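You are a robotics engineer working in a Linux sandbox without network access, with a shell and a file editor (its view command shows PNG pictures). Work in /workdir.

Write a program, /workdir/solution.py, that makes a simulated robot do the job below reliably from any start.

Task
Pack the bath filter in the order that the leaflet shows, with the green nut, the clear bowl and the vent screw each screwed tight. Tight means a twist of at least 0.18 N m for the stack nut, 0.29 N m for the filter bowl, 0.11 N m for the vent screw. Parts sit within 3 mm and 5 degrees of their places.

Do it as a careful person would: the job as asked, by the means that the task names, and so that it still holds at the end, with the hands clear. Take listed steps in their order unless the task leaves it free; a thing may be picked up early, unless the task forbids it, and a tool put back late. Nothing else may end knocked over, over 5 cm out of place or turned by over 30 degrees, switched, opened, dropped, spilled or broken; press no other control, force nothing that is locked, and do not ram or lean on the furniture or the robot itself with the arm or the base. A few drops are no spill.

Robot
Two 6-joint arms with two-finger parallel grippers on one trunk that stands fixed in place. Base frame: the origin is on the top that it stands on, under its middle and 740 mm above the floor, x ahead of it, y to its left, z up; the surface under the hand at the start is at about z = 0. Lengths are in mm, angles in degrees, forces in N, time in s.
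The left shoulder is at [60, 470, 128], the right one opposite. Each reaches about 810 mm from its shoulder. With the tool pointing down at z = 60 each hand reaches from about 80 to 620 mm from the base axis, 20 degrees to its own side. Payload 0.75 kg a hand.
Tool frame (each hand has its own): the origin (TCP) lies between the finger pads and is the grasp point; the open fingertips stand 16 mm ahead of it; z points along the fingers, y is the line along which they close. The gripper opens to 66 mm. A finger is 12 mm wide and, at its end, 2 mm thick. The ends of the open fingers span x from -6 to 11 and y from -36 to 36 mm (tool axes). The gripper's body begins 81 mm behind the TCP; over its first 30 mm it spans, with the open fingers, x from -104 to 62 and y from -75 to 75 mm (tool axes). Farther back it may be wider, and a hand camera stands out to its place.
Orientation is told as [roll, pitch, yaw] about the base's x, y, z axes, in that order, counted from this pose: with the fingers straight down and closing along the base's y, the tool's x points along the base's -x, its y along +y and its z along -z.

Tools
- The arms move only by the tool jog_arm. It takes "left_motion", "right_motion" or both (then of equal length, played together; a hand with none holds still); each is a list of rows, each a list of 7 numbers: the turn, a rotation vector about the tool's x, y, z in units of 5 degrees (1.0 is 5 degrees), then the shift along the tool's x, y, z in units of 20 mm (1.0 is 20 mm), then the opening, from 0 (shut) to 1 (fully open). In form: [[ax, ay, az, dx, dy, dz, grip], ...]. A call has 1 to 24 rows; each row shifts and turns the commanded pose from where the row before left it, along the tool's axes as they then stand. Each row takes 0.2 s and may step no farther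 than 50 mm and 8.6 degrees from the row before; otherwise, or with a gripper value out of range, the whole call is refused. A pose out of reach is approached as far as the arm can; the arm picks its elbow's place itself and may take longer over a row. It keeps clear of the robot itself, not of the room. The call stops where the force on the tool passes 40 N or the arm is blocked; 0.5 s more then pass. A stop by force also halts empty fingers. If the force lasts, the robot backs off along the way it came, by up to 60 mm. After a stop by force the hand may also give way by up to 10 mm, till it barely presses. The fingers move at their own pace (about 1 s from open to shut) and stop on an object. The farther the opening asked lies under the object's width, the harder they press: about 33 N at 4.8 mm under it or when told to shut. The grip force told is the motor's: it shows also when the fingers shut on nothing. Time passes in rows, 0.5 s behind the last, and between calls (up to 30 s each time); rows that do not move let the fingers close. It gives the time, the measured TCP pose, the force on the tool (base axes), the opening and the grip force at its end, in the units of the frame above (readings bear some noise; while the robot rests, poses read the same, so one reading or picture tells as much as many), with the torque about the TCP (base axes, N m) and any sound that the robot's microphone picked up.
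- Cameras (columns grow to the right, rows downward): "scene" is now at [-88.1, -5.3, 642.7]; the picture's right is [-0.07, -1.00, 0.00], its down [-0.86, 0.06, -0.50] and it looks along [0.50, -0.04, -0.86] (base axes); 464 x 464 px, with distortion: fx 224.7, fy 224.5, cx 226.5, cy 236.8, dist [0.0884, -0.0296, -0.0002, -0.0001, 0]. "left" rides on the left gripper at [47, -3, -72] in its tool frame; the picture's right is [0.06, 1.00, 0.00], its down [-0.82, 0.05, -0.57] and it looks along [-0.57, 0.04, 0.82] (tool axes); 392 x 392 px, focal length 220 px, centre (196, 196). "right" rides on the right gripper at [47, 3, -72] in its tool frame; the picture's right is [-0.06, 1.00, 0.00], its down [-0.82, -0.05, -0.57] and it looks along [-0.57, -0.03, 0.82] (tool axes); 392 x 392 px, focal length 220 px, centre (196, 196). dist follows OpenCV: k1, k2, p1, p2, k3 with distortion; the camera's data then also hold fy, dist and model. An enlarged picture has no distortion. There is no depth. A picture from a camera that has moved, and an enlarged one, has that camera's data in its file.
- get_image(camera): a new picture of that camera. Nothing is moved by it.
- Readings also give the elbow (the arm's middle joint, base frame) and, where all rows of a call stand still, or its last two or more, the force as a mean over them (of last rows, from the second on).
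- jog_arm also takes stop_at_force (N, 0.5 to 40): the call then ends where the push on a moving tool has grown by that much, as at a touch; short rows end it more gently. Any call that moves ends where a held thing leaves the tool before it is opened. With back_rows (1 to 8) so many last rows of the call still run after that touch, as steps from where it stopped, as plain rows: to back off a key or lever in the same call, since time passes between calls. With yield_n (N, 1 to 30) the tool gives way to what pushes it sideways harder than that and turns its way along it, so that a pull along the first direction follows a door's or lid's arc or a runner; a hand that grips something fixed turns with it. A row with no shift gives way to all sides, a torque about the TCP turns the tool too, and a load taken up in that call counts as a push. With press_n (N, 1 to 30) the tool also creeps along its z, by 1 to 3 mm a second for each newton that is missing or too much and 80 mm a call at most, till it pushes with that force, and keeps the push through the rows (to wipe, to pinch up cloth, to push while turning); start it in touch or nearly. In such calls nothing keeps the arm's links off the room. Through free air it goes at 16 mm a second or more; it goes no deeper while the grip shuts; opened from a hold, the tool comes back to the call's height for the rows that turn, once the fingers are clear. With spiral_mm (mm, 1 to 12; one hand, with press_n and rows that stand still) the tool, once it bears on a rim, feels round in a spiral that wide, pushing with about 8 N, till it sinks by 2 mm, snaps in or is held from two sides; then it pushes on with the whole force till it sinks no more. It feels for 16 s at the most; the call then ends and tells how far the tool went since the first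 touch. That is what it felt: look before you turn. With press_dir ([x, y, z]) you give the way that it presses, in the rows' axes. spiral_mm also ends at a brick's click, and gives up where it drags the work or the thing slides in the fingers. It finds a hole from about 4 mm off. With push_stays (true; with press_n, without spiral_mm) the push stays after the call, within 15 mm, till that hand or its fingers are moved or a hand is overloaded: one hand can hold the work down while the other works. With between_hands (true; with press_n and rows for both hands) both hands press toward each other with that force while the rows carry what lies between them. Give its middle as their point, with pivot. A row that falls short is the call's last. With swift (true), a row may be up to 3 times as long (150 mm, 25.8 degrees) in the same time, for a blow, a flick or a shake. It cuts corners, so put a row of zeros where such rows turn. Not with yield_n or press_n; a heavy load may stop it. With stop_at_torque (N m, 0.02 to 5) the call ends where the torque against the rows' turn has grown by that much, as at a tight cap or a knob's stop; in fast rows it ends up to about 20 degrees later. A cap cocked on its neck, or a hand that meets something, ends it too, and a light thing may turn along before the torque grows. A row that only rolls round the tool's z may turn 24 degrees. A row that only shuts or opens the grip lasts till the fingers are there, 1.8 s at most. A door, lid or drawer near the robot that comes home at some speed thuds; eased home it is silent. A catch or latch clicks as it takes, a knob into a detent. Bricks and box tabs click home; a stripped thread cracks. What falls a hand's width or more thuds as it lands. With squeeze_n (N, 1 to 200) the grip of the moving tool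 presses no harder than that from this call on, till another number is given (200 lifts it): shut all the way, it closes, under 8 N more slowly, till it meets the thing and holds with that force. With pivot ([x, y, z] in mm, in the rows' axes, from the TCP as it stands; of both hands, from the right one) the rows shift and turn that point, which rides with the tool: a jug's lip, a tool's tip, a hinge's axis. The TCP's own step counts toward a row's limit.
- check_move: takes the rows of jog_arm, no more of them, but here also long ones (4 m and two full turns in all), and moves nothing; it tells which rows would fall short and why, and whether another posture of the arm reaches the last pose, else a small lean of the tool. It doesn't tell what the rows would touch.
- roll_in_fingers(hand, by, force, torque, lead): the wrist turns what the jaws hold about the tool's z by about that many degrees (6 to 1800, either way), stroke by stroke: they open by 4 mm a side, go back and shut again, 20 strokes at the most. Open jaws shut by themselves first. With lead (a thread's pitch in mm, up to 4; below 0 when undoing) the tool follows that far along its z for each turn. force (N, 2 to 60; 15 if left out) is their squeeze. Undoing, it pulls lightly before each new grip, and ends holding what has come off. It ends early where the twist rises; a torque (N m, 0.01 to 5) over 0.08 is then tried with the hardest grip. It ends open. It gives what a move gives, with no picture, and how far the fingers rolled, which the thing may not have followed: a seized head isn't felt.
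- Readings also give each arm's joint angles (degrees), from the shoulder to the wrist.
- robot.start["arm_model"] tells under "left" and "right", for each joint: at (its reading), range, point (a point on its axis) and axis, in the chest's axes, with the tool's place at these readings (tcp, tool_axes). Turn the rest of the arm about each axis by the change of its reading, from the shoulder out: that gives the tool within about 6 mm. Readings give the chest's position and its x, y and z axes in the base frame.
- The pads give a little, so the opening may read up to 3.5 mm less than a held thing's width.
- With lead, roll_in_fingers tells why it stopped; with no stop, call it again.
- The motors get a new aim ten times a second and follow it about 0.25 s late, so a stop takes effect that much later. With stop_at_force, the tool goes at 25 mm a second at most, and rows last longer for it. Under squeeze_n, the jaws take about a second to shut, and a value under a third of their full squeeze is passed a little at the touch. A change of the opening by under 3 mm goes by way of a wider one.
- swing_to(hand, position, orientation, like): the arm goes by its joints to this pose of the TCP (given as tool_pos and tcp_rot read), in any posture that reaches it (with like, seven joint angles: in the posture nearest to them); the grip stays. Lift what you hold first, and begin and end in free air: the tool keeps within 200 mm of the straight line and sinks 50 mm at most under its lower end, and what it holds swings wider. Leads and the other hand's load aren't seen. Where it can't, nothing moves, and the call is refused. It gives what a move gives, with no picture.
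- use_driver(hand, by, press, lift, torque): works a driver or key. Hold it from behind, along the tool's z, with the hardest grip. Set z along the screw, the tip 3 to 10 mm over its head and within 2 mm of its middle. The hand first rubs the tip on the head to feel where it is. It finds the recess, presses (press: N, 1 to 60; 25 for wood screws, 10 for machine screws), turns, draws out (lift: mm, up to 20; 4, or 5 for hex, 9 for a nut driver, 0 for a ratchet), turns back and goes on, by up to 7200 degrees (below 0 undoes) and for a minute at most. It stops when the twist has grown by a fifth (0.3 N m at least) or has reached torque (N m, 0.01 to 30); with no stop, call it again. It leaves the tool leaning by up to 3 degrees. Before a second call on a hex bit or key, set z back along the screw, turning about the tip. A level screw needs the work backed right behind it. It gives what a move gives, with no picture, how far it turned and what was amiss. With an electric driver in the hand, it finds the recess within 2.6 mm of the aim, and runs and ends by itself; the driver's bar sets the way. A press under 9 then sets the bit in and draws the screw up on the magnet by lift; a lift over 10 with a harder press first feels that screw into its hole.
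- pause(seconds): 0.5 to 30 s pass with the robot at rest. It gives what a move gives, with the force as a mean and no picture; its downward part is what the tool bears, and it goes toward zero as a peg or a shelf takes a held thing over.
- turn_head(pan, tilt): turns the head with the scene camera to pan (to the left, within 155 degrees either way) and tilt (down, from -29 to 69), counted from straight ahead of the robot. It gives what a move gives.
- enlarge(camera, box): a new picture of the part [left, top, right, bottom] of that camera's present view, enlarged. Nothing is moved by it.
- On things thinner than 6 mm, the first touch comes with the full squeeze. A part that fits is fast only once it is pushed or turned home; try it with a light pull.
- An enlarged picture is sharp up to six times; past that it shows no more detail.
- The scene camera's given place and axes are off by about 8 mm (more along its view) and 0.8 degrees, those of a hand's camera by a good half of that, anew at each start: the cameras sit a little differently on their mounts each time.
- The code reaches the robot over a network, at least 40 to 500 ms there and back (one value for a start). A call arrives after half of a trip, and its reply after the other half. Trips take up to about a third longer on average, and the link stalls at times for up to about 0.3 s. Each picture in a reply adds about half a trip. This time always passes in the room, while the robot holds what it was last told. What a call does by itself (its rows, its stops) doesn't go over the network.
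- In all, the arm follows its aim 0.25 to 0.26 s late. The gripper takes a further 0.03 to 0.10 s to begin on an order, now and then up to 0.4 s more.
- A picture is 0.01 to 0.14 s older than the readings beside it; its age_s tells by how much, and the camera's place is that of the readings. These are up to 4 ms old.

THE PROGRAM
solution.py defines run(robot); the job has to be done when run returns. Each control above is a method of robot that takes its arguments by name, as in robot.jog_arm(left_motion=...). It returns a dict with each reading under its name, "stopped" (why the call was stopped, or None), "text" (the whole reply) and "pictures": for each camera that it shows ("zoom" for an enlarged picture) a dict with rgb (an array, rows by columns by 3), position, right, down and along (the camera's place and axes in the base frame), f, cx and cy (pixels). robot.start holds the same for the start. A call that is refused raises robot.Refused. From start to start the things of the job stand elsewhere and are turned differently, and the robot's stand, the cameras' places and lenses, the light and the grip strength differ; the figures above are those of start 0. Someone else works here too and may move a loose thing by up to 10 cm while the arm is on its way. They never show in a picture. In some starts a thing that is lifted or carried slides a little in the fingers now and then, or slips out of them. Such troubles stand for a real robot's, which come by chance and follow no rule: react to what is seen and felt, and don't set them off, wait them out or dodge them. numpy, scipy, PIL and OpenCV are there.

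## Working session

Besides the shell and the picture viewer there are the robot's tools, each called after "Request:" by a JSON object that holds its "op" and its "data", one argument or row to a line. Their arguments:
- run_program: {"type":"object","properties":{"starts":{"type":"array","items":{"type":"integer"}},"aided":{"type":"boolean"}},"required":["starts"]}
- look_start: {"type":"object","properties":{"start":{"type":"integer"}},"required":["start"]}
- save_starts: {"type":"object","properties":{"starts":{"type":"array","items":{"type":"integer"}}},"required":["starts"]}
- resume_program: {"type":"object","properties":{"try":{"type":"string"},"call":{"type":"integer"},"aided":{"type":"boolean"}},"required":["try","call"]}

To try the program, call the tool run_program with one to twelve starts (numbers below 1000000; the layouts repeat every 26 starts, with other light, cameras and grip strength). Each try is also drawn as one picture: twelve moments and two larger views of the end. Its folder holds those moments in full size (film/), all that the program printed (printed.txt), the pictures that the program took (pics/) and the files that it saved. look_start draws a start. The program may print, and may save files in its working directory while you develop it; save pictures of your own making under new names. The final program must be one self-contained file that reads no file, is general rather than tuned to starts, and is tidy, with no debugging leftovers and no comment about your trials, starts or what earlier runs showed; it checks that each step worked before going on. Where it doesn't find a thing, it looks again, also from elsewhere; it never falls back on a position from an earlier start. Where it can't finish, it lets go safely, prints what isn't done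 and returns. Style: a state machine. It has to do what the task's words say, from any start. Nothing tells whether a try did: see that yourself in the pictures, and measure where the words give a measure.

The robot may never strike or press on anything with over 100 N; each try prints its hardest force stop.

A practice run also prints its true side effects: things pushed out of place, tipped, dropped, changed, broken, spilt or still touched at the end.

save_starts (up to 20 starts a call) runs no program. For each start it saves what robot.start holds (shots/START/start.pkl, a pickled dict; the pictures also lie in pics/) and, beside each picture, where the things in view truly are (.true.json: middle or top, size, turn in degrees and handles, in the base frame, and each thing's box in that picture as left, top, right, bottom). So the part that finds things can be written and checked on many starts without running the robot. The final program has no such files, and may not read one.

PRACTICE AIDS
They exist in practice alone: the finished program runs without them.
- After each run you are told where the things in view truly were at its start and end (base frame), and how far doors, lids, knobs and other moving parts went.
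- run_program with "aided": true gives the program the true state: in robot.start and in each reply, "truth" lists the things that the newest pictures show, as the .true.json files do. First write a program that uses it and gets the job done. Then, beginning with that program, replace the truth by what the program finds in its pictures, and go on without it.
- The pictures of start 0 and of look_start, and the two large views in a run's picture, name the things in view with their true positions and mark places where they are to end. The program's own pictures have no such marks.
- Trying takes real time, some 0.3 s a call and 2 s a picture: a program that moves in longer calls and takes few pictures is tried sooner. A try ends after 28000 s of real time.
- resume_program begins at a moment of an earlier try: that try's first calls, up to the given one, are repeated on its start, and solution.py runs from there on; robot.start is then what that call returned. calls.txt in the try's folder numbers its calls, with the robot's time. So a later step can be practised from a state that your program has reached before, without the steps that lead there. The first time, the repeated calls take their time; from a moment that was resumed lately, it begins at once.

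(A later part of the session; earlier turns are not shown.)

```bash
cd /workdir && wc -l src/*.py devrun.py lib.py && cat src/a_geometry.py src/b_vision.py
```

```text
  131 src/a_geometry.py
  481 src/b_vision.py
  183 src/c_calib.py
  155 src/d_world.py
  119 src/e_arm.py
  139 src/f_plan.py
  305 src/g_job.py
   56 devrun.py
   51 lib.py
 1620 total
"""Packs the bath filter.

Lengths are in mm and angles in degrees. "True" poses lie in the frame of the bench, as the
cameras see it; "read" poses are what the motors report. A calibration made from the first
pictures turns the one into the other.
"""
from dataclasses import dataclass, field

import cv2
import numpy as np
from scipy import ndimage
from scipy.optimize import least_squares
from scipy.spatial.transform import Rotation

# ---------------------------------------------------------------------------- geometry

UP = np.array([0.0, 0.0, 1.0])
TOOL_DOWN = np.diag([-1.0, 1.0, -1.0])
HANDS = ("right", "left")
SHOULDER = {"left": np.array([60.0, 470.0, 128.0]), "right": np.array([60.0, -470.0, 128.0])}
UPPER_ARM = np.array([59.6, 0.0, 300.0])
FOREARM = 300.0
WRIST_TO_TCP = 200.0
FINGERTIP = 16.0
FULL_OPENING = 66.0
JOINT_RANGE = np.array([[-170, -95, 26, -165, -100, -165], [170, 66, 165, 165, 122, 165]], float)


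def norm(v):
    return np.linalg.norm(v, axis=-1)


def unit(v):
    return v / norm(v)[..., None]


def turn(vector):
    """The rotation matrix of a rotation vector."""
    return cv2.Rodrigues(np.radians(np.asarray(vector, float)))[0]


def turn_vector(matrix):
    return np.degrees(Rotation.from_matrix(matrix).as_rotvec())


def about_y(angle):
    c, s = np.cos(np.radians(angle)), np.sin(np.radians(angle))
    return np.array([[c, 0, s], [0, 1, 0], [-s, 0, c]])


def about_z(angle):
    c, s = np.cos(np.radians(angle)), np.sin(np.radians(angle))
    return np.array([[c, -s, 0], [s, c, 0], [0, 0, 1]])


def from_rpy(angles):
    return Rotation.from_euler("xyz", angles, degrees=True).as_matrix() @ TOOL_DOWN


def to_rpy(axes):
    return Rotation.from_matrix(axes @ TOOL_DOWN).as_euler("xyz", degrees=True)


def bearing(v):
    return np.degrees(np.arctan2(v[1], v[0]))


def angle_between(a, b):
    return np.degrees(np.arccos(np.clip(unit(a) @ unit(b), -1, 1)))


def at_height(points, z):
    return np.asarray(points) * [1, 1, 0] + z * UP


def leaning(heading, lean, spin=0.0):
    """Tool axes with the fingers pointing down and by `lean` toward `heading`.

    The camera trails on the low side, unless the tool is spun about its own axis.
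    """
    return about_z(heading) @ about_y(-lean) @ TOOL_DOWN @ about_z(spin)


def outward(hand, point):
    """The heading in which this arm stretches to the point."""
    return bearing(point - SHOULDER[hand])


def chain(hand, q):
    """Elbow, wrist, TCP, tool axes and the three pitch axes at the six joint angles q."""
    upper = about_z(q[0]) @ about_y(q[1])
    fore = upper @ about_y(q[2])
    rolled = fore @ about_z(q[3])
    tool = rolled @ about_y(q[4]) @ about_z(q[5])
    elbow = SHOULDER[hand] + upper @ UPPER_ARM
    wrist = elbow + FOREARM * fore[:, 2]
    return elbow, wrist, wrist + WRIST_TO_TCP * tool[:, 2], tool, (upper[:, 1], fore[:, 1], rolled[:, 1])


def forward(hand, q):
    return chain(hand, q)[2:4]


def inverse(hand, p, axes):
    """Joint angles for a pose, elbow up; a pose too far gives the stretched arm."""
    w = p - WRIST_TO_TCP * axes[:, 2] - SHOULDER[hand]
    upper = norm(UPPER_ARM)
    crank = np.degrees(np.arctan2(UPPER_ARM[0], UPPER_ARM[2]))
    bend = np.arccos(np.clip((w @ w - upper ** 2 - FOREARM ** 2) / (2 * upper * FOREARM), -1, 1))
    rise = np.arctan2(np.hypot(w[0], w[1]), w[2]) - np.arctan2(FOREARM * np.sin(bend), upper + FOREARM * np.cos(bend))
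    q = [bearing(w), np.degrees(rise) - crank, np.degrees(bend) + crank]
    m = (about_z(q[0]) @ about_y(q[1] + q[2])).T @ axes
    wrist = np.arctan2(m[1, 2], m[0, 2]), np.arccos(np.clip(m[2, 2], -1, 1)), np.arctan2(m[2, 1], -m[2, 0])
    return np.r_[q, np.degrees(wrist)]


def in_range(q):
    return bool(np.all((q >= JOINT_RANGE[0]) & (q <= JOINT_RANGE[1])))


def gravity_load(hand, q):
    """Rough torques (N m) that the arm's own weight puts on its joints."""
    elbow, wrist, _, tool, pitch = chain(hand, q)
    shoulder = SHOULDER[hand]
    masses = np.array([0.8, 0.7, 0.9])
    centres = np.array([(shoulder + elbow) / 2, (elbow + wrist) / 2, wrist + 80 * tool[:, 2]])
    load = np.zeros(6)
    for k, (joint, pivot) in enumerate(((1, shoulder), (2, elbow), (4, wrist))):
        arm = masses[k:] @ (centres[k:] - pivot)
        load[joint] = 0.00981 * (arm[0] * pitch[k][1] - arm[1] * pitch[k][0])
    return load


# ---------------------------------------------------------------------------- the parts


@dataclass(frozen=True)
class Shape:
    """A round part; `low` and `high` are the heights of its body as it lies loose."""
    radius: float
    low: float
    high: float
    bore: float
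    count: int = 1

    @property
    def half(self):
        return (self.high - self.low) / 2

    @property
    def middle(self):
        return (self.high + self.low) / 2


SHAPES = {
    "seal ring": Shape(28.8, 12, 15.6, 24.2),
    "grid disc": Shape(21, 0, 8, 4.5, 5),
    "felt pad": Shape(21, 0, 8, 4.5, 3),
    "carbon pad": Shape(21, 0, 8, 4.5, 2),
    "press disc": Shape(21, 0, 8, 4.5),
    "stack nut": Shape(13.9, 0, 14, 4.2),
    "vent screw": Shape(11.9, 7, 21, 0),
}
BOWL = Shape(28.5, 0, 130, 3.7)
BOWL_FOOT, BOWL_SHOULDER, NIPPLE_RADIUS = 16.8, 122.0, 9.0

# The head: its box, the threaded boss on it and the rod, with their heights over the bench.
BOX_HALF, BOX_TOP = 44.6, 28.4
BOSS_RADIUS, BOSS_TOP = 22.0, 43.6
ROD_RADIUS, ROD_END_RADIUS, ROD_TOP = 3.87, 3.2, 148.6

# The part of the bench on which the things of the job may lie.
BENCH_X = (-10.0, 620.0)
BENCH_Y = (-560.0, 320.0)
ROBOT_FEET = ((np.zeros(2), 45.0), (SHOULDER["left"][:2], 100.0), (SHOULDER["right"][:2], 100.0))

# ---------------------------------------------------------------------------- pictures

# A finger's outline in the tool frame: x, y beyond the pad, z.
FINGER = np.array([[x, y, z] for z, xs, ys in ((16.5, (-2, 8.5), (0, 2)), (-20, (-9, 15), (0, 21)), (-55, (-28, 33), (0, 26)))
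                   for x in xs for y in ys], float)


class View:
    """One picture, with colours relative to the bench's, and the camera that took it."""

    def __init__(self, picture, camera, arm=None):
        self.camera = camera
        self.rgb = picture["rgb"].astype(np.float32)
        self.size = self.rgb.shape[0]
        self.focal = np.array([picture["f"], picture.get("fy", picture["f"])])
        self.centre = np.array([picture["cx"], picture["cy"]])
        self.dist = picture.get("dist")
        self.told = (np.array(picture["position"], float),
                     np.array([picture[k] for k in ("right", "down", "along")], float).T)
        self.eye, self.axes = self.told
        self.joints = None if arm is None else arm.joints_of_camera(*self.told)
        self.opening = None if arm is None else arm.opening
        self.tool = None
        self.bench = self.colour = None
        self.cues = {}
        self.masks = {}

    def local(self, points):
        return (points - self.eye) @ self.axes

    def project(self, points):
        c = self.local(points)
        xy = c[..., :2] / np.maximum(c[..., 2:], 1e-3)
        if self.dist is not None:
            r2 = np.minimum((xy ** 2).sum(-1, keepdims=True), 3.0)
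            xy = xy * (1 + self.dist[0] * r2 + self.dist[1] * r2 ** 2)
        return xy * self.focal + self.centre

    def pixels_per_mm(self, point):
        return self.focal[0] / max(self.local(point)[2], 1.0)

    def inside(self, uv, margin=2):
        u, v = uv[..., 0], uv[..., 1]
        return (np.minimum(u, v) > margin) & (np.maximum(u, v) < self.size - margin)

    @staticmethod
    def sample(image, uv):
        uv = (np.clip(uv, -10, 5000) - 0.5).astype(np.float32)
        flat = uv if uv.ndim == 3 else uv.reshape(1, -1, 2)
        out = cv2.remap(image, flat[..., 0], flat[..., 1], cv2.INTER_LINEAR, borderMode=cv2.BORDER_REPLICATE)
        return out.reshape(uv.shape[:-1] + image.shape[2:])

    def shows(self, points, margin=2.0):
        """Which points lie in the picture, and `margin` mm clear of this camera's own fingers."""
        uv = self.project(points)
        shown = self.inside(uv) & (self.local(points)[..., 2] > 20)
        if self.tool is None:
            return shown
        p, axes = self.tool
        key = tuple(np.round(self.local(p) / 0.3))
        if key not in self.masks:
            free = np.ones((self.size, self.size), np.uint8)
            for side in (-1, 1):
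                corners = p + ((FINGER + [0, self.opening / 2, 0]) * [1, side, 1]) @ axes.T
                cv2.fillConvexPoly(free, cv2.convexHull(np.clip(self.project(corners), -3e4, 3e4).astype(np.int32)), 0)
            self.masks = {key: np.minimum(cv2.distanceTransform(free, cv2.DIST_L2, 3) / self.pixels_per_mm(p), 99)}
        return shown & (self.sample(self.masks[key], uv) > margin)

    def bench_colour(self):
        """The bench's colour in this picture, or None where too little of it shows."""
        grid = np.stack(np.meshgrid(np.arange(80, 500, 5.0), np.arange(-400, 250, 5.0), [0.0]), -1).reshape(-1, 3)
        uv = self.project(grid)
        values = self.sample(self.rgb, uv[self.inside(uv)]) if self.inside(uv).sum() > 300 else np.zeros((0, 3))
        values = values[(values.mean(1) > 65) & (np.ptp(values, axis=1) < 0.22 * values.mean(1))]
        return np.median(values, axis=0) if len(values) > 250 else None

    def bench_colour_in(self, zoom):
        """The bench's colour in an enlarged part of this picture, which is exposed anew."""
        pixels = np.stack(np.meshgrid(*[np.linspace(10, zoom.size - 10, 30)] * 2), -1)
        rays = np.dstack([(pixels - zoom.centre) / zoom.focal, np.ones((30, 30))])
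        here = self.sample(self.rgb, self.project(zoom.eye + 100 * rays @ zoom.axes.T))
        return self.bench * np.median((zoom.sample(zoom.rgb, pixels) + 1) / (here + 1), axis=(0, 1))

    def balance(self, bench):
        self.bench = bench
        self.colour = cv2.GaussianBlur(self.rgb, (0, 0), 0.7) / bench.astype(np.float32)
        self.cues = {}

    def cue(self, kind):
        """How much each pixel has the colour of that kind of part: about 1 on it, 0 on the bench."""
        if kind not in self.cues:
            r, g, b = np.moveaxis(self.colour, 2, 0)
            light = (r + g + b) / 3
            scale = light + 0.15
            rules = {
                "grid disc": lambda: (b - r) / scale / 0.62,
                "felt pad": lambda: (np.minimum(np.minimum(r, g), b) - 1) / 0.33,
                "carbon pad": lambda: (1 - np.maximum(np.maximum(r, g), b)) / 0.6,
                "press disc": lambda: (g - b - 0.3 * np.abs(r - 1.3 * g)) / scale / 0.65,
                "stack nut": lambda: (g - np.maximum(r, b)) / scale / 0.32,
                "vent screw": lambda: (r - g - 1.5 * np.abs(g - b)) / scale / 0.8,
                "seal ring": lambda: (r - g - np.abs(g - b)) / scale / 0.27,
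                "head": lambda: cv2.GaussianBlur((b - g) / scale * (np.abs(b - r) < 0.2) * (light > 0.5), (0, 0), 1.0) / 0.055,
                "dark": lambda: -2 * np.log(light + 0.05) - 0.8,
            }
            self.cues[kind] = np.clip(rules.get(kind, rules["dark"])(), -1.5, 1.5).astype(np.float32)
        return self.cues[kind]

    def shades(self):
        """Brightness and hue in three channels, for edges that have no known colour."""
        if "shades" not in self.cues:
            r, g, b = np.moveaxis(np.log(self.colour + 0.2), 2, 0)
            self.cues["shades"] = np.dstack([2 * (r + g + b) / 3, 4 * (r - b), 3 * (r + b - 2 * g)])
        return self.cues["shades"]


@dataclass
class Outline:
    """Points of a model's edges, the edges' directions, and the way from the thing outward."""
    points: np.ndarray
    along: np.ndarray
    outward: np.ndarray

    def __add__(self, other):
        return Outline(*(np.vstack(pair) for pair in zip(self.fields(), other.fields())))

    def __getitem__(self, chosen):
        return Outline(*(values[chosen] for values in self.fields()))

    def fields(self):
        return self.points, self.along, self.outward


def circle(radius, z, count=48):
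    a = (np.arange(count) + 0.5) * 2 * np.pi / count
    out = np.stack([np.cos(a), np.sin(a), 0 * a], -1)
    return Outline(radius * out + [0, 0, z], np.cross(UP, out), out)


def facing(outline, eye):
    return ((eye - outline.points) * outline.outward).sum(1) > 0


def flanks(radius, low, high, eye, count=8):
    """The two lines along which an upright cylinder on the z axis ends, as seen from `eye`."""
    spread = np.degrees(np.arccos(min(radius / max(norm(eye[:2]), 1e-6), 1.0)))
    out = np.repeat([about_z(bearing(eye) + side * spread)[:, 0] for side in (-1, 1)], count, axis=0)
    heights = np.tile(np.linspace(low, high, count), 2)
    return Outline(radius * out + heights[:, None] * UP, np.tile(UP, (2 * count, 1)), out)


def box_edges(z):
    steps = np.linspace(-36, 36, 10)
    sides = np.repeat([about_z(a) for a in (0, 90, 180, 270)], len(steps), axis=0)
    along, out = sides[:, :, 1], sides[:, :, 0]
    return Outline(BOX_HALF * out + np.tile(steps, 4)[:, None] * along + z * UP, along, out)


def silhouette(top, bottom, eye):
    near = facing(top, eye)
    return top[~near] + bottom[near]


def brow(top, eye):
    """The upper edge of a shaded wall that faces the eye."""
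    return Outline(top.points, top.along, np.tile(UP, (len(top.points), 1)))[facing(top, eye)]


def bowl_outline(eye):
    sole = circle(BOWL.radius, -BOWL.half, 64)
    nipple = silhouette(circle(NIPPLE_RADIUS, BOWL.half, 24), circle(NIPPLE_RADIUS, BOWL_SHOULDER - BOWL.half, 24), eye)
    return nipple + sole[facing(sole, eye)] + brow(circle(BOWL.radius, BOWL_FOOT - BOWL.half, 64), eye)


def rod_outline(eye):
    rims = box_edges(BOX_TOP) + circle(BOSS_RADIUS, BOSS_TOP, 32) + circle(ROD_END_RADIUS, ROD_TOP, 24)
    return rims[~facing(rims, eye)] + flanks(ROD_RADIUS, 70, ROD_TOP - 3, eye, 20)


def part_outline(kind, eye):
    """The edges at which a thing's colour ends, in its own frame, as seen from `eye`."""
    if kind == "head":
        return box_edges(BOX_TOP)
    if kind == "filter bowl":
        return bowl_outline(eye)
    shape = SHAPES[kind]
    top, bottom = circle(shape.radius, shape.half), circle(shape.radius, -shape.half)
    if kind == "felt pad":
        return top
    near = facing(top, eye)
    outline = silhouette(top, bottom, eye)
    if shape.half > 5 and norm(eye[:2]) > 0.35 * eye[2]:
        outline += flanks(shape.radius, -0.6 * shape.half, 0.6 * shape.half, eye, 4)
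    if kind == "seal ring":
        bore = circle(shape.bore, shape.half)[near] + circle(shape.bore, -shape.half)[~near]
        outline += Outline(bore.points, bore.along, -bore.outward)
    return outline


def rims(kind, eye):
    """All edges that a close picture shows of a part that is held clear of the bench."""
    if kind == "rod":
        return rod_outline(eye)
    shape = SHAPES[kind]
    top, bottom = circle(shape.radius, shape.half), circle(shape.radius, -shape.half)
    outline = top[np.abs(top.outward @ unit(at_height(eye, 0))) > 0.1] + bottom[facing(bottom, eye)]
    if kind == "seal ring":
        return outline + circle(shape.bore, shape.half) + circle(shape.bore, -shape.half)[~facing(top, eye)]
    if shape.half > 5:
        outline += flanks(shape.radius, -0.6 * shape.half, 0.6 * shape.half, eye, 4)
    return outline + circle(shape.bore, shape.half, 28) if shape.bore else outline


def trace(view, image, points, along, outward, reach):
    """Looks across each projected edge for the place where `image` falls, or its channels change, most steeply.

    Gives the places found, the directions looked in, and the height of the step there.
    """
    uv = view.project(points)
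    tangent = view.project(points + 0.05 * along) - uv
    normal = unit(tangent[:, ::-1] * [1, -1] + 1e-12)
    normal *= np.where(((view.project(points + 0.05 * outward) - uv) * normal).sum(1) < 0, -1, 1)[:, None]
    step = 0.5
    offsets = step * np.arange(-np.ceil(reach / step) - 4, np.ceil(reach / step) + 5)
    profile = view.sample(image, uv[:, None] + offsets[None, :, None] * normal[:, None])
    blur = max(1.5, 0.25 * reach)
    slope = -ndimage.gaussian_filter1d(profile, blur, axis=1, order=1, mode="nearest")
    slope = slope if image.ndim == 2 else norm(slope)
    favoured = slope * np.exp(-0.4 * (offsets / reach) ** 2)
    rows, best = np.arange(len(uv)), favoured[:, 3:-3].argmax(1) + 3
    before, peak, after = (slope[rows, best + k] for k in (-1, 0, 1))
    shift = np.clip(0.5 * (before - after) / np.minimum(before - 2 * peak + after, -1e-6), -1, 1)
    return uv + (offsets[best] + step * shift)[:, None] * normal, normal, peak * 2.5 * np.hypot(blur, 2.0)


def solve(residual, x, prior, scale, rounds=4):
    """A few robust Gauss-Newton steps; `prior` gives each unknown's spread about zero."""
    for _ in range(rounds):
        r = residual(x)
        jacobian = np.stack([(residual(x + 0.01 * e) - r) / 0.01 for e in np.eye(len(x))], 1)
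        weight = 1 / (1 + (r / scale) ** 2) / scale ** 2
        normal = jacobian.T @ (weight[:, None] * jacobian) + np.diag(1 / prior ** 2)
        x = x - np.linalg.solve(normal, jacobian.T @ (weight * r) + x / prior ** 2)
    return x


@dataclass
class Fit:
    """A thing's place and axes as found in pictures, with the share of its outline seen and matched."""
    kind: str
    centre: np.ndarray
    axes: np.ndarray
    visible: float
    support: float

    @property
    def tilt(self):
        return angle_between(self.axes[:, 2], UP)


def fit_outline(views, kind, centre, axes=np.eye(3), reach=4.0, spread=(8.0, 8.0, 8.0), tilt=0.0, yaw=0.0, by_colour=True):
    """Moves a thing's outline onto the edges in the pictures, starting `reach` mm off at most.

    `spread`, `tilt` and `yaw` tell how far it may be from the given place and axes.
    It goes by the edge of the thing's own colour, or else by all its rims.
    """
    prior = np.r_[spread, tilt, tilt, yaw]
    free = np.eye(6)[prior > 0]
    x = np.zeros(len(free))

    def pose(x):
        full = x @ free
        return centre + full[:3], turn(full[3:]) @ axes

    def misfit(x):
        origin, frame = pose(x)
        return np.concatenate([((view.project(origin + points @ frame.T) - found) * normal).sum(1) / span
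                               for view, points, found, normal, span in edges])

    for stage in (1, 2 / 3, 1 / 3, 0):
        origin, frame = pose(x)
        edges, total, seen = [], 0, 0
        for view in views:
            outline = (part_outline if by_colour else rims)(kind, (view.eye - origin) @ frame)
            total += len(outline.points)
            outline = outline[view.shows(origin + outline.points @ frame.T, 2 if by_colour else -1)]
            if len(outline.points) < 10:
                continue
            seen += len(outline.points)
            ppm = view.pixels_per_mm(origin + outline.points.mean(0) @ frame.T)
            fine = max(1.3, 0.3 * ppm)
            span = fine * max(reach * ppm / fine, 1) ** stage
            found, normal, height = trace(view, view.cue(kind) if by_colour else view.shades(), origin + outline.points @ frame.T,
                                          outline.along @ frame.T, outline.outward @ frame.T, span)
            strong = height > (0.22 if by_colour else 0.08)
            edges.append((view, outline.points[strong], found[strong], normal[strong], span))
        if sum(len(edge[1]) for edge in edges) < 8:
            return None
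        x = solve(misfit, x, prior[prior > 0], 0.35, 3)
    return Fit(kind, *pose(x), seen / total, (np.abs(misfit(x)) < 0.6).sum() / seen)


def fit_held(view, kind, centre, axes):
    """How a part lies between the fingers, which it may have slid and swung in."""
    pinch = view.tool[1][:, 1]
    ray = unit(centre - view.eye)
    steps = np.meshgrid(np.arange(-1.5, 1.6, 0.75), np.arange(-10, 10.1, 0.8), (-4.0, 0.0, 4.0))
    shifts = np.stack(steps, -1).reshape(-1, 1, 3) @ np.array([pinch, np.cross(ray, pinch), ray])
    best = -np.inf, None, None
    for swing in np.arange(-21, 22, 3.0):
        frame = turn(swing * pinch) @ axes
        outline = rims(kind, (view.eye - centre) @ frame)
        points, out = centre + outline.points @ frame.T + shifts, 0.8 * outline.outward @ frame.T
        inner, outer = (view.sample(view.shades(), view.project(points + side * out)) for side in (-1, 1))
        match = np.sqrt(np.minimum(norm(inner - outer), 0.5)).mean(1)
        best = max(best, (match.max(), centre + shifts[match.argmax(), 0], frame), key=lambda option: option[0])
    return fit_outline([view], kind, *best[1:], reach=1.5, spread=(3.0, 3.0, 3.0), tilt=4.0, by_colour=False)


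class Plan:
    """A picture laid on the level plane at height z, cut to what it shows of the bench."""

    CELL = 2.5

    def __init__(self, view, z, around=None, within=None):
        bounds = (BENCH_X, BENCH_Y) if around is None else [(c - within - 40, c + within + 40) for c in around[:2]]
        xs, ys = (np.arange(*b, self.CELL) for b in bounds)
        grid = np.stack(np.meshgrid(xs, ys, [z], indexing="ij"), -1)[:, :, 0].astype(np.float32)
        uv = view.project(grid)
        rays = grid - view.eye
        valid = view.shows(grid, 3.0) & (-rays[..., 2] > 0.3 * norm(rays)) & (rays @ view.axes[:, 2] < view.focal[0] / 0.42)
        left, top, width, height = cv2.boundingRect(valid.astype(np.uint8))
        self.cut = np.s_[top:top + max(height, 1), left:left + max(width, 1)]
        self.view, self.points, self.uv, self.valid = view, grid, uv[self.cut], valid[self.cut].astype(np.float32)
        self.shares = {}

    def lay(self, image):
        return self.view.sample(image, self.uv)

    def mean(self, laid, inner, outer):
        """The mean over a ring about each point, and the share of that ring which the picture shows."""
        reach = int(outer / self.CELL)
        distance = self.CELL * np.hypot(*np.mgrid[-reach:reach + 1, -reach:reach + 1])
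        kernel = ((distance >= inner) & (distance < outer)).astype(np.float32)
        kernel /= kernel.sum()
        if (inner, outer) not in self.shares:
            self.shares[inner, outer] = cv2.filter2D(self.valid, -1, kernel, borderType=cv2.BORDER_CONSTANT)
        share = self.shares[inner, outer]
        total = cv2.filter2D(laid * self.valid, -1, kernel, borderType=cv2.BORDER_CONSTANT)
        return total / np.maximum(share, 0.05), share


def peaks(points, score, floor, most):
    """The best local maxima that lie off the robot's own feet."""
    tops = (score > floor) & (score == cv2.dilate(score, np.ones((13, 13), np.uint8)))
    for centre, radius in ROBOT_FEET:
        tops &= norm(points[..., :2] - centre) > radius
    return points[tops][np.argsort(-score[tops])[:most]].astype(float)


def find_parts(view, kinds=SHAPES, around=None, within=None):
    """The loose parts that a picture shows lying on the bench."""
    plan = Plan(view, 8.0, around, within)
    found = []
    for kind in kinds:
        shape = SHAPES[kind]
        cue = np.clip(plan.lay(view.cue(kind)), -0.3, 1.1)
        body, share = plan.mean(cue, shape.bore if kind == "seal ring" else 0, shape.radius - 0.5)
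        rim, _ = plan.mean(cue, shape.radius + 3, shape.radius + 10)
        score = np.where((share > 0.55) & (body > 0.38), body - np.maximum(rim, -0.1), 0)
        for peak in peaks(plan.points[plan.cut], score, 0.28, shape.count + 5):
            guess = at_height(on_level(view.eye, peak, shape.high if kind == "felt pad" else shape.middle), shape.middle)
            loose = 0.06 * norm(guess - view.eye)
            fit = fit_outline([view], kind, guess, spread=(loose,) * 3)
            if fit and fit.visible > 0.55 and fit.support > 0.6 and norm(fit.centre - guess) < 2 * loose:
                found.append(fit)
    return found


def spot_contrast(views, kind, z, radius, rim):
    """How much a spot at height z stands out from its rim in that cue, over all pictures, all over the bench."""
    total = weight = None
    for view in views:
        plan = Plan(view, z)
        if total is None:
            total, weight = np.zeros((2,) + plan.points.shape[:2], np.float32)
        cue = np.clip(plan.lay(view.cue(kind)), -0.7, 1.0)
        body, share = plan.mean(cue, 0, radius)
        total[plan.cut] += (share > 0.7) * (body - np.maximum(plan.mean(cue, *rim)[0], -0.7 if kind == "dark" else 0))
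        weight[plan.cut] += share > 0.7
    return plan.points, total / (weight + 0.3)


def edge_match(views, kind, centre, axes, within):
    """Tries the outline at every level shift up to `within`; gives the best match and its place."""
    steps = np.arange(-within, within + 1, 2.0)
    shifts = np.stack(np.meshgrid(steps, steps, [0.0]), -1).reshape(-1, 1, 3)
    total, count = 0.0, 10.0
    for view in views:
        outline = part_outline(kind, (view.eye - centre) @ axes)
        points, out = centre + outline.points @ axes.T + shifts, 1.6 * outline.outward @ axes.T
        inner, outer = (view.sample(view.cue(kind), view.project(points + side * out)) for side in (-1, 1))
        shown = view.shows(points)
        total, count = total + (np.clip(inner - outer, -0.2, 0.5) * shown).sum(1), count + shown.sum(1)
    best = np.argmax(total / count)
    return (total / count)[best], centre + shifts[best, 0], axes


def best_fit(views, kind, spots, within, yaws=(0,)):
    """The thing at that one of the spots where its outline matches best, if it matches well."""
    matches = []
    for spot in spots:
        showing = sorted((v for v in views if v.shows(spot[None], -1)[0]), key=lambda v: -v.pixels_per_mm(spot))[:6]
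        matches += [(*edge_match(showing, kind, spot, about_z(yaw), within), showing) for yaw in yaws if showing]
    if not matches:
        return None
    match, centre, axes, showing = max(matches, key=lambda m: m[0])
    fit = fit_outline(showing, kind, centre, axes, spread=(4.0, 4.0, 2.0), yaw=5.0 * (len(yaws) > 1))
    return fit if fit and match > 0.2 and match * fit.support > 0.12 else None


def find_head(views):
    spots = peaks(*spot_contrast(views, "head", BOX_TOP, 43, (68, 85)), 0.15, 3)
    return best_fit(views, "head", [at_height(spot, 0) for spot in spots], 22, range(-40, 41, 8))


def find_bowl(views):
    points, foot = spot_contrast(views, "dark", 9.0, 27, (33, 42))
    nipple = spot_contrast(views, "dark", 127.0, 9, (12, 22))[1]
    spots = peaks(points, np.maximum(foot, 0) * (np.maximum(nipple, 0) + 0.04), 0.01, 16)
    return best_fit(views, "filter bowl", [at_height(spot, BOWL.middle) for spot in spots], 10)


def on_level(eye, point, z):
    """Where the ray from the eye through the point meets the level z."""
    return eye + (point - eye) * (z - eye[2]) / (point[2] - eye[2])
```

```bash
cd /workdir && cat src/c_calib.py src/d_world.py src/e_arm.py
```

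```text
# ---------------------------------------------------------------------------- calibration


class ArmModel:
    """How an arm's true pose differs from the read one, and where its camera truly sits."""

    # Joint offsets, give of the three pitch joints per N m, shift and turn of the camera, shift of the foot.
    SPREAD = np.r_[0.8, 0.5, 0.6, 3.0, 3.0, 3.0, 0.04, 0.1, 0.25, 6.0, 6.0, 6.0, 0.3, 0.3, 0.3, 9.0, 2.5, 2.5]

    def __init__(self, hand):
        self.hand = hand
        side = 1 if hand == "right" else -1
        along, right = unit(np.array([-0.5741, -0.0343 * side, 0.8181])), np.array([-0.0597 * side, 0.9982, 0])
        down = unit(np.cross(along, right))
        self.mount = np.array([47.5, 2.87 * side, -71.5]), np.stack([np.cross(down, along), down, along], 1)
        self.values = np.zeros(len(self.SPREAD))

    def joint_error(self, q, values=None):
        values = self.values if values is None else values
        error = values[:6].copy()
        error[[1, 2, 4]] += values[6:9] * gravity_load(self.hand, q)[[1, 2, 4]]
        return error

    def true_pose(self, q, values=None):
        values = self.values if values is None else values
        p, axes = forward(self.hand, q + self.joint_error(q, values))
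        return p + values[15:], axes

    def joints_for(self, p, axes):
        """The read joint angles at which the tool truly has this pose."""
        q = inverse(self.hand, p - self.values[15:], axes)
        return q - self.joint_error(q - self.values[:6])

    def camera(self, p, axes, values=None):
        values = self.values if values is None else values
        return p + axes @ (self.mount[0] + values[9:12]), axes @ turn(values[12:15]) @ self.mount[1]

    def place(self, view, values=None):
        view.tool = self.true_pose(view.joints, values)
        view.eye, view.axes = self.camera(*view.tool, values)


class SceneModel:
    """How the scene camera's true place differs from the told one."""

    SPREAD = np.r_[8.0, 8.0, 10.0, 0.8, 0.8, 0.8]

    def __init__(self):
        self.values = np.zeros(6)

    def place(self, view, values=None):
        values = self.values if values is None else values
        view.eye, view.axes = view.told[0] + view.told[1] @ values[:3], view.told[1] @ turn(values[3:])


@dataclass(eq=False)
class Sighting:
    """A part's middle in the frame of the camera that saw it."""
    view: View
    kind: str
    local: np.ndarray
    quality: float

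    def spot(self):
        return on_level(self.view.eye, self.view.eye + self.view.axes @ self.local, SHAPES[self.kind].middle)


@dataclass(eq=False)
class Part:
    kind: str
    centre: np.ndarray
    sightings: list = field(default_factory=list)

    @property
    def shape(self):
        return SHAPES.get(self.kind, BOWL)

    def block(self):
        return Block(at_height(self.centre, 0), self.centre[2] + self.shape.half, self.shape.radius)


def sight(view, **where):
    return [Sighting(view, fit.kind, view.local(fit.centre), fit.visible * fit.support)
            for fit in find_parts(view, **where)]


def adjust(models, parts):
    """Fits the cameras' errors and the parts' places to all sightings together."""
    parts = [part for part in parts if len({s.view for s in part.sightings}) > 1]
    pairs = [(i, s) for i, part in enumerate(parts) for s in part.sightings]
    views = list({s.view: None for _, s in pairs})
    which_part = np.array([i for i, _ in pairs])
    which_view = np.array([views.index(s.view) for _, s in pairs])
    seen = np.array([s.local for _, s in pairs])
    ray = unit(seen)
    across = unit(np.cross(ray, [0, 1, 0]))
    sigma = np.array([(0.12 + 0.3 / s.view.focal[0] * s.local[2]) / s.quality ** 2
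                      * (3 if s.kind == "seal ring" else 1) for _, s in pairs])
    whiten = np.stack([across, np.cross(ray, across), ray * (sigma / (0.08 * norm(seen)))[:, None]], 1)
    whiten /= sigma[:, None, None]
    ends = np.cumsum([0] + [len(m.values) for m in models.values()])
    spans = {name: slice(a, b) for name, a, b in zip(models, ends, ends[1:])}
    spread = np.concatenate([m.SPREAD for m in models.values()])
    heights = np.array([[SHAPES[part.kind].middle] for part in parts])
    placed = {}

    def residual(x):
        for name, model in models.items():
            if not np.array_equal(placed.get(name), x[spans[name]]):
                placed[name] = x[spans[name]].copy()
                for view in views:
                    if view.camera == name:
                        model.place(view, placed[name])
        centres = np.hstack([x[ends[-1]:].reshape(-1, 2), heights])[which_part]
        eyes, axes = np.array([v.eye for v in views])[which_view], np.array([v.axes for v in views])[which_view]
        error = np.einsum("nij,nj->ni", whiten, np.einsum("ni,nij->nj", centres - eyes, axes) - seen)
        size = np.maximum(norm(error), 1e-6)
        tempered = error * (np.sqrt(4 * np.log1p(size ** 2 / 4)) / size)[:, None]
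        return np.r_[tempered.ravel(), x[:ends[-1]] / spread]

    start = np.concatenate([m.values for m in models.values()] + [part.centre[:2] for part in parts])
    result = least_squares(residual, start, method="trf", max_nfev=25, diff_step=None)
    for name, model in models.items():
        model.values = result.x[spans[name]]
    for part, xy, z in zip(parts, result.x[ends[-1]:].reshape(-1, 2), heights):
        part.centre = np.r_[xy, z]
    return norm(residual(result.x)[:3 * len(pairs)].reshape(-1, 3))


def common_shift(sightings, parts):
    """The shift that lays most of one picture's sightings on known parts."""
    gaps = np.array([(part.centre - s.spot())[:2] for s in sightings for part in parts if part.kind == s.kind]
                    or np.zeros((0, 2)))
    gaps = gaps[norm(gaps) < 70]
    if not len(gaps):
        return np.zeros(3)
    close = norm(gaps[:, None] - gaps[None]) < 14
    return np.r_[gaps[close[np.argmax(close.sum(1) - norm(gaps) / 100)]].mean(0), 0]


def gather(sightings, parts, gate, shift=0.0, add=True):
    """Adds each sighting to the nearest part of its kind, or makes a new part of it."""
    for s in sightings:
        spot = s.spot() + shift
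        near = min((p for p in parts if p.kind == s.kind), key=lambda p: norm(p.centre - spot), default=None)
        if near and norm(near.centre - spot) < gate:
            near.sightings.append(s)
        elif add:
            parts.append(Part(s.kind, spot, [s]))


def calibrate(models, views):
    """Calibrates all cameras from pictures of the loose parts; gives these and the typical misfit."""
    parts = []
    for view in views:
        models[view.camera].place(view)
        if view.camera == "scene":
            gather(sight(view), parts, 15)
    for view in views:
        if view.camera != "scene":
            sightings = sight(view)
            gather(sightings, parts, 22, common_shift(sightings, parts), add=False)
    adjust(models, parts)
    sightings = []
    for view in views:
        models[view.camera].place(view)
        sightings += sight(view)
    sightings.sort(key=lambda s: -s.quality)
    for gate in (15, 8):
        parts = []
        gather(sightings, parts, gate)
        misfit = adjust(models, parts)
        for view in views:
            models[view.camera].place(view)
    return best_parts(parts), np.median(misfit)


def best_parts(parts):
    """Of each kind, as many of the best seen as the job has."""
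    ranked = sorted(parts, key=lambda part: -sum(s.quality ** 4 for s in part.sightings))
    return [part for kind, shape in SHAPES.items() for part in [p for p in ranked if p.kind == kind][:shape.count]]


# ---------------------------------------------------------------------------- what is in the way

LEAFLET_SLANT = 0.54


def box_points(xs, ys, zs, spacing=11.0):
    """Points on the faces of a box."""
    axes = [np.linspace(a, b, int((b - a) / spacing) + 2) for a, b in (xs, ys, zs)]
    grid = np.stack(np.meshgrid(*axes), -1).reshape(-1, 3)
    return grid[((grid == grid.min(0)) | (grid == grid.max(0))).any(1)]


# In the tool frame: the finger rail, the camera, the bracket opposite it, and the wrist.
HAND_BODY = np.vstack([box_points((-24, 29), (-75, 75), (-111, -81)),
                       [47, 0, -72] + box_points((-21, 21), (-21, 21), (-23, 0)) @ about_y(-35).T,
                       box_points((-120, -60), (-35, 35), (-135, -89), 18),
                       box_points((-35, 35), (-35, 35), (-225, -111), 28)])
FINGER_BODY = np.array([[x, y, z] for z in (16.5, 12, 6, 0, -10, -20, -32, -44, -56, -68)
                        for x in np.linspace(np.interp(z, (-60, -20, 16.5), (-28, -9, -6)),
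                                             np.interp(z, (-60, -20, 16.5), (33, 15, 8.5)), 3)
                        for y in (0, np.interp(z, (-60, -20, 16.5), (26, 21, 2)))])


def hand_points(p, axes, opening):
    finger = FINGER_BODY + [0, opening / 2, 0]
    return p + np.vstack([finger, finger * [1, -1, 1], HAND_BODY]) @ axes.T


@dataclass(eq=False)
class Block:
    """An upright obstacle: a box with rounded corners, which may lean back along its x."""
    centre: np.ndarray
    top: float
    radius: float = 0.0
    half: tuple = (0.0, 0.0)
    axes: np.ndarray = field(default_factory=lambda: np.eye(3))
    slant: float = 0.0

    def distance(self, points):
        local = (points - self.centre) @ self.axes
        x = np.maximum(np.abs(local[:, 0] - self.slant * points[:, 2]) - self.half[0], 0)
        aside = np.hypot(x, np.maximum(np.abs(local[:, 1]) - self.half[1], 0)) - self.radius
        above = points[:, 2] - self.top
        return np.where((aside > 0) & (above > 0), np.hypot(aside, above), np.maximum(aside, above))


def paper(colour):
    """Where a picture has the warm white of card and paper."""
    r, g, b = np.moveaxis(colour, -1, 0)
    return (g > 1.2) | ((g > 1.05) & (r - b > 0.045))


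def leaflet_blocks(view):
    """The leaflets that stand in a row at the back of the bench, leaning away."""
    xs, ys, zs = np.arange(400, 660, 3.0), np.arange(-600, 600, 6.0), np.arange(10, 150, 4.0)
    floor = np.stack(np.meshgrid(xs, ys, [0.0], indexing="ij"), -1)[:, :, 0]
    white = paper(view.sample(view.colour, view.project(floor))).mean(1)
    front = xs[ndimage.gaussian_filter1d(white, 2.0, order=1).argmax()] - 3
    sheet = np.stack(np.broadcast_arrays(front + LEAFLET_SLANT * zs[:, None], ys, zs[:, None]), -1)
    columns = ndimage.binary_closing(paper(view.sample(view.colour, view.project(sheet))).mean(0) > 0.15, np.ones(7))
    runs = [ys[run] for run in ndimage.find_objects(ndimage.label(columns)[0])]
    return [Block(np.array([front + 100, run.mean(), 0]), 285, 2, (98, np.ptp(run) / 2 + 6), slant=LEAFLET_SLANT - 0.03)
            for run in runs if len(run) > 12]


def clutter_map(views):
    """Where on the bench the pictures agree that something lies."""
    votes = seen = None
    for view in views:
        plan = Plan(view, 6.0)
        if votes is None:
            votes, seen = np.zeros((2,) + plan.points.shape[:2])
        colour = plan.lay(view.colour)
        r, g, b = np.moveaxis(colour, 2, 0)
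        votes[plan.cut] += plan.valid * (paper(colour) | (g < 0.5) | (np.abs(r - b) > 0.17 * g))
        seen[plan.cut] += plan.valid
    return plan.points, ndimage.binary_opening(votes >= 0.55 * seen, np.ones((2, 2)))


class World:
    """The head, the loose parts and everything else that a hand has to keep clear of."""

    CLUTTER_TOP = 15.0

    def __init__(self, head, leaflets):
        self.head, self.leaflets = head, leaflets
        self.parts = []
        self.filter = [Block(head.centre, ROD_TOP + 1, ROD_RADIUS)]
        self.rest = []
        self.clutter = None

    def map_clutter(self, views):
        """Notes what lies on the bench besides the head and the parts."""
        points, taken = clutter_map(views)
        rings = [part.centre for part in self.parts if part.kind == "seal ring"]
        self.rest = [Block(at_height(ring, 0), 12, 1, (21, 35), self.head.axes) for ring in rings]
        known = self.fixed()[:4] + [part.block() for part in self.parts] + [Block(at_height(ring, 0), 12, 44) for ring in rings]
        for block in known:
            taken &= block.distance(at_height(points.reshape(-1, 3), -99)).reshape(taken.shape) > 7
        self.clutter = (ndimage.distance_transform_edt(~taken) - 0.5) * Plan.CELL

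    def notice(self, view, **where):
        """Brings the loose parts up to date with a picture; gives those that it shows."""
        shown = []
        for sighting in sorted(sight(view, **where), key=lambda s: -s.quality):
            spot = sighting.spot()
            ray = np.linspace(spot, on_level(view.eye, spot, min(view.eye[2], ROD_TOP)), 20)
            if min(block.distance(ray).min() for block in self.filter + self.leaflets) < 0:
                continue
            part = min((p for p in self.parts if p.kind == sighting.kind), key=lambda p: norm(p.centre - spot), default=None)
            if part is None or norm(part.centre - spot) > 25:
                if sighting.quality < 0.6:
                    continue
                part = Part(sighting.kind, spot)
                self.parts.append(part)
            elif norm(part.centre - spot) > 0.02 * norm(spot - view.eye):
                part.centre = spot
            shown.append(part)
        return shown

    def fixed(self):
        centre, axes = self.head.centre, self.head.axes
        return [Block(centre, BOX_TOP + 2, 1, (44, 44), axes), Block(centre, 9, 1, (12, 68), axes),
                *(Block(centre + axes @ [55, y, 0], 23, 7, (9, 0), axes) for y in (-23, 23)),
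                Block(centre, BOSS_TOP + 1, BOSS_RADIUS), *self.filter, *self.rest, *self.leaflets,
                Block(np.zeros(3), 60, 46), Block(np.zeros(3), 650, 26),
                *(Block(at_height(shoulder, 0), top, radius) for shoulder in SHOULDER.values()
                  for top, radius in ((12, 104), (80, 74), (170, 58)))]

    def distances(self, points, but=None, far=np.inf):
        """How far each point is from the nearest obstacle, up to `far`."""
        low, high = points.min(0), points.max(0)
        middle, size = (low + high)[None] / 2, norm(high - low) / 2
        least = np.full(len(points), far)
        for block in self.fixed() + [part.block() for part in self.parts if part is not but]:
            if block.top + far > low[2] and block.distance(middle)[0] < 1.2 * size + far:
                least = np.minimum(least, block.distance(points))
        if self.clutter is not None and low[2] < self.CLUTTER_TOP + far:
            cells = (points[:, :2] - [BENCH_X[0], BENCH_Y[0]]) / Plan.CELL
            aside = ndimage.map_coordinates(self.clutter, cells.T, order=1, mode="nearest")
            least = np.minimum(least, np.maximum(aside, points[:, 2] - self.CLUTTER_TOP))
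        return least

    def arm_clearance(self, arm, q, opening, load=None, but=None):
        """The clearance of an arm at these read joint angles; `load` are points of a held part in the tool frame."""
        p, axes = arm.model.true_pose(q)
        elbow, wrist = chain(arm.hand, q)[:2]
        points = hand_points(p, axes, opening)
        body_height = points[2 * len(FINGER_BODY):, 2].min()
        if load is not None:
            points = np.vstack([points, p + load @ axes.T])
        forearm = np.linspace(elbow, wrist, 12)
        return min(self.distances(points, but, 40.0).min(), body_height, self.distances(forearm, but, 75.0).min() - 35)


# ---------------------------------------------------------------------------- the arms


class Arm:
    """One arm, moved in true poses. It leads each joint by its sag and its friction."""

    ROW_SHIFT, ROW_TURN, ROWS = 36.0, 6.5, 24

    def __init__(self, robot, hand):
        self.robot, self.hand = robot, hand
        self.model = ArmModel(hand)
        self.grip = 1.0
        self.command = None
        self.trim = np.zeros((2, 6))
        self.note(robot.start)
        p, axes = forward(hand, self.q)
        self.camera_bias = robot.start["pictures"][hand]["position"] - p - axes @ self.model.mount[0]

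    def note(self, reply):
        """Takes over the readings of a reply."""
        self.q = inverse(self.hand, np.array(reply[self.hand + "_tool_pos"]), from_rpy(reply[self.hand + "_tcp_rot"]))
        self.opening = reply[self.hand + "_width"]
        self.moment = np.array(reply[self.hand + "_moment"])
        if reply["stopped"]:
            self.command = None
        return reply

    @property
    def pose(self):
        return self.model.true_pose(self.q)

    def joints_of_camera(self, eye, axes):
        tool = axes @ self.model.mount[1].T
        return inverse(self.hand, eye - self.camera_bias - tool @ self.model.mount[0], tool)

    def lead(self, q, sense):
        """The joint command under which the joints, moving in these senses, come to rest at q."""
        load = gravity_load(self.hand, q)
        sag = [0, 0.09, 0, 0, 0, 0] + load * [0, 0.14, 0.12, 0, 0.3, 0]
        friction = [0.13, 0.16, 0, 0.12, 0.12, 0.11] + np.abs(load) * [0, 0.09, 0.08, 0, 0, 0]
        rising = (1 + sense) / 2
        return q - sag + sense * friction + rising * self.trim[1] + (1 - rising) * self.trim[0]

    def resume(self):
        """Makes the commanded pose known again after a call that chose its own."""
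        self.command = forward(self.hand, self.lead(self.q, np.zeros(6)))
        self.note(self.robot.swing_to(hand=self.hand, position=self.command[0].tolist(),
                                      orientation=to_rpy(self.command[1]).tolist()))

    def rows_to(self, p, axes):
        """Rows that take the command to this read pose."""
        p0, axes0 = self.command
        step = turn_vector(axes0.T @ axes)
        count = int(max(norm(p - p0) / 49, norm(step) / 8.5)) + 1
        self.command = p, axes
        return [np.r_[step / count / 5, (p - p0) @ axes0 @ turn(step * k / count) / count / 20, self.grip].tolist()
                for k in range(count)]

    def send(self, rows, **options):
        for first in range(0, len(rows), self.ROWS):
            reply = self.note(self.robot.jog_arm(**{self.hand + "_motion": rows[first:first + self.ROWS]}, **options))
            if reply["stopped"]:
                break
        return reply

    def follow(self, joints, learn=0.3, **options):
        """Passes through these read joint angles, one to a row."""
        if self.command is None:
            self.resume()
        rows, at = [], self.q
        for q in joints:
            sense = np.where(np.abs(q - at) > 0.012, np.sign(q - at), 0)
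            at = np.where(sense != 0, q, at)
            rows += self.rows_to(*forward(self.hand, self.lead(q, sense)))
        reply = self.send(rows, **options)
        if not reply["stopped"]:
            miss = np.clip(q - self.q, -0.4, 0.4)
            self.trim = np.clip(self.trim + learn * miss * np.array([sense < 0, sense > 0]), -0.8, 0.8)
        return reply

    def nudge(self, shift, rows=1, **options):
        """Shifts the fingertips a little by the joints that stick least; a shift in x and y alone leaves z free."""
        def tip(q):
            p, axes = forward(self.hand, q)
            return (p + FINGERTIP * axes[:, 2])[:len(shift)]

        jacobian = np.array([(tip(self.q + 0.1 * e) - tip(self.q)) / 0.1 for e in np.eye(6)]).T
        ease = np.diag([1, 0, len(shift) == 3, 0, 1, 0]) + 1e-4 * np.eye(6)
        change = ease @ jacobian.T @ np.linalg.solve(jacobian @ ease @ jacobian.T, shift)
        return self.follow([self.q + change * (k + 1) / rows for k in range(rows)], **options)

    def line(self, p, axes=None, step=12.0):
        """Read joint angles along the straight line from here to a true pose."""
        p0, axes0 = self.pose
        change = np.zeros(3) if axes is None else turn_vector(axes0.T @ axes)
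        count = int(max(norm(p - p0) / step, norm(change) / self.ROW_TURN)) + 1
        return [self.model.joints_for(p0 + t * (p - p0), axes0 @ turn(t * change))
                for t in np.arange(1, count + 1) / count]

    def move(self, p, axes=None, step=12.0, **options):
        return self.follow(self.line(p, axes, step), **options)

    def sweep(self, stations):
        """Goes by the joints through these read joint angles, easing in and out."""
        stations = np.array([self.q, *stations])
        lengths = [max(np.abs(b - a).sum() / 2 / self.ROW_TURN, np.abs(b - a).max() / self.ROW_TURN,
                       norm(forward(self.hand, b)[0] - forward(self.hand, a)[0]) / self.ROW_SHIFT, 1e-3)
                   for a, b in zip(stations, stations[1:])]
        marks = np.r_[0, np.cumsum(lengths)]
        count = int(marks[-1]) + 3
        pace = np.cumsum(np.minimum(np.minimum(np.arange(count) + 1, count - np.arange(count)), 2.5))
        return self.follow(np.array([np.interp(pace / pace[-1] * marks[-1], marks, column) for column in stations.T]).T)

    def set_opening(self, width, **options):
        """Moves the fingers alone; 0 shuts them as hard as they can."""
        self.grip = float(np.clip(width / FULL_OPENING, 0, 1))
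        return self.send([[0, 0, 0, 0, 0, 0, self.grip]], **options)
```

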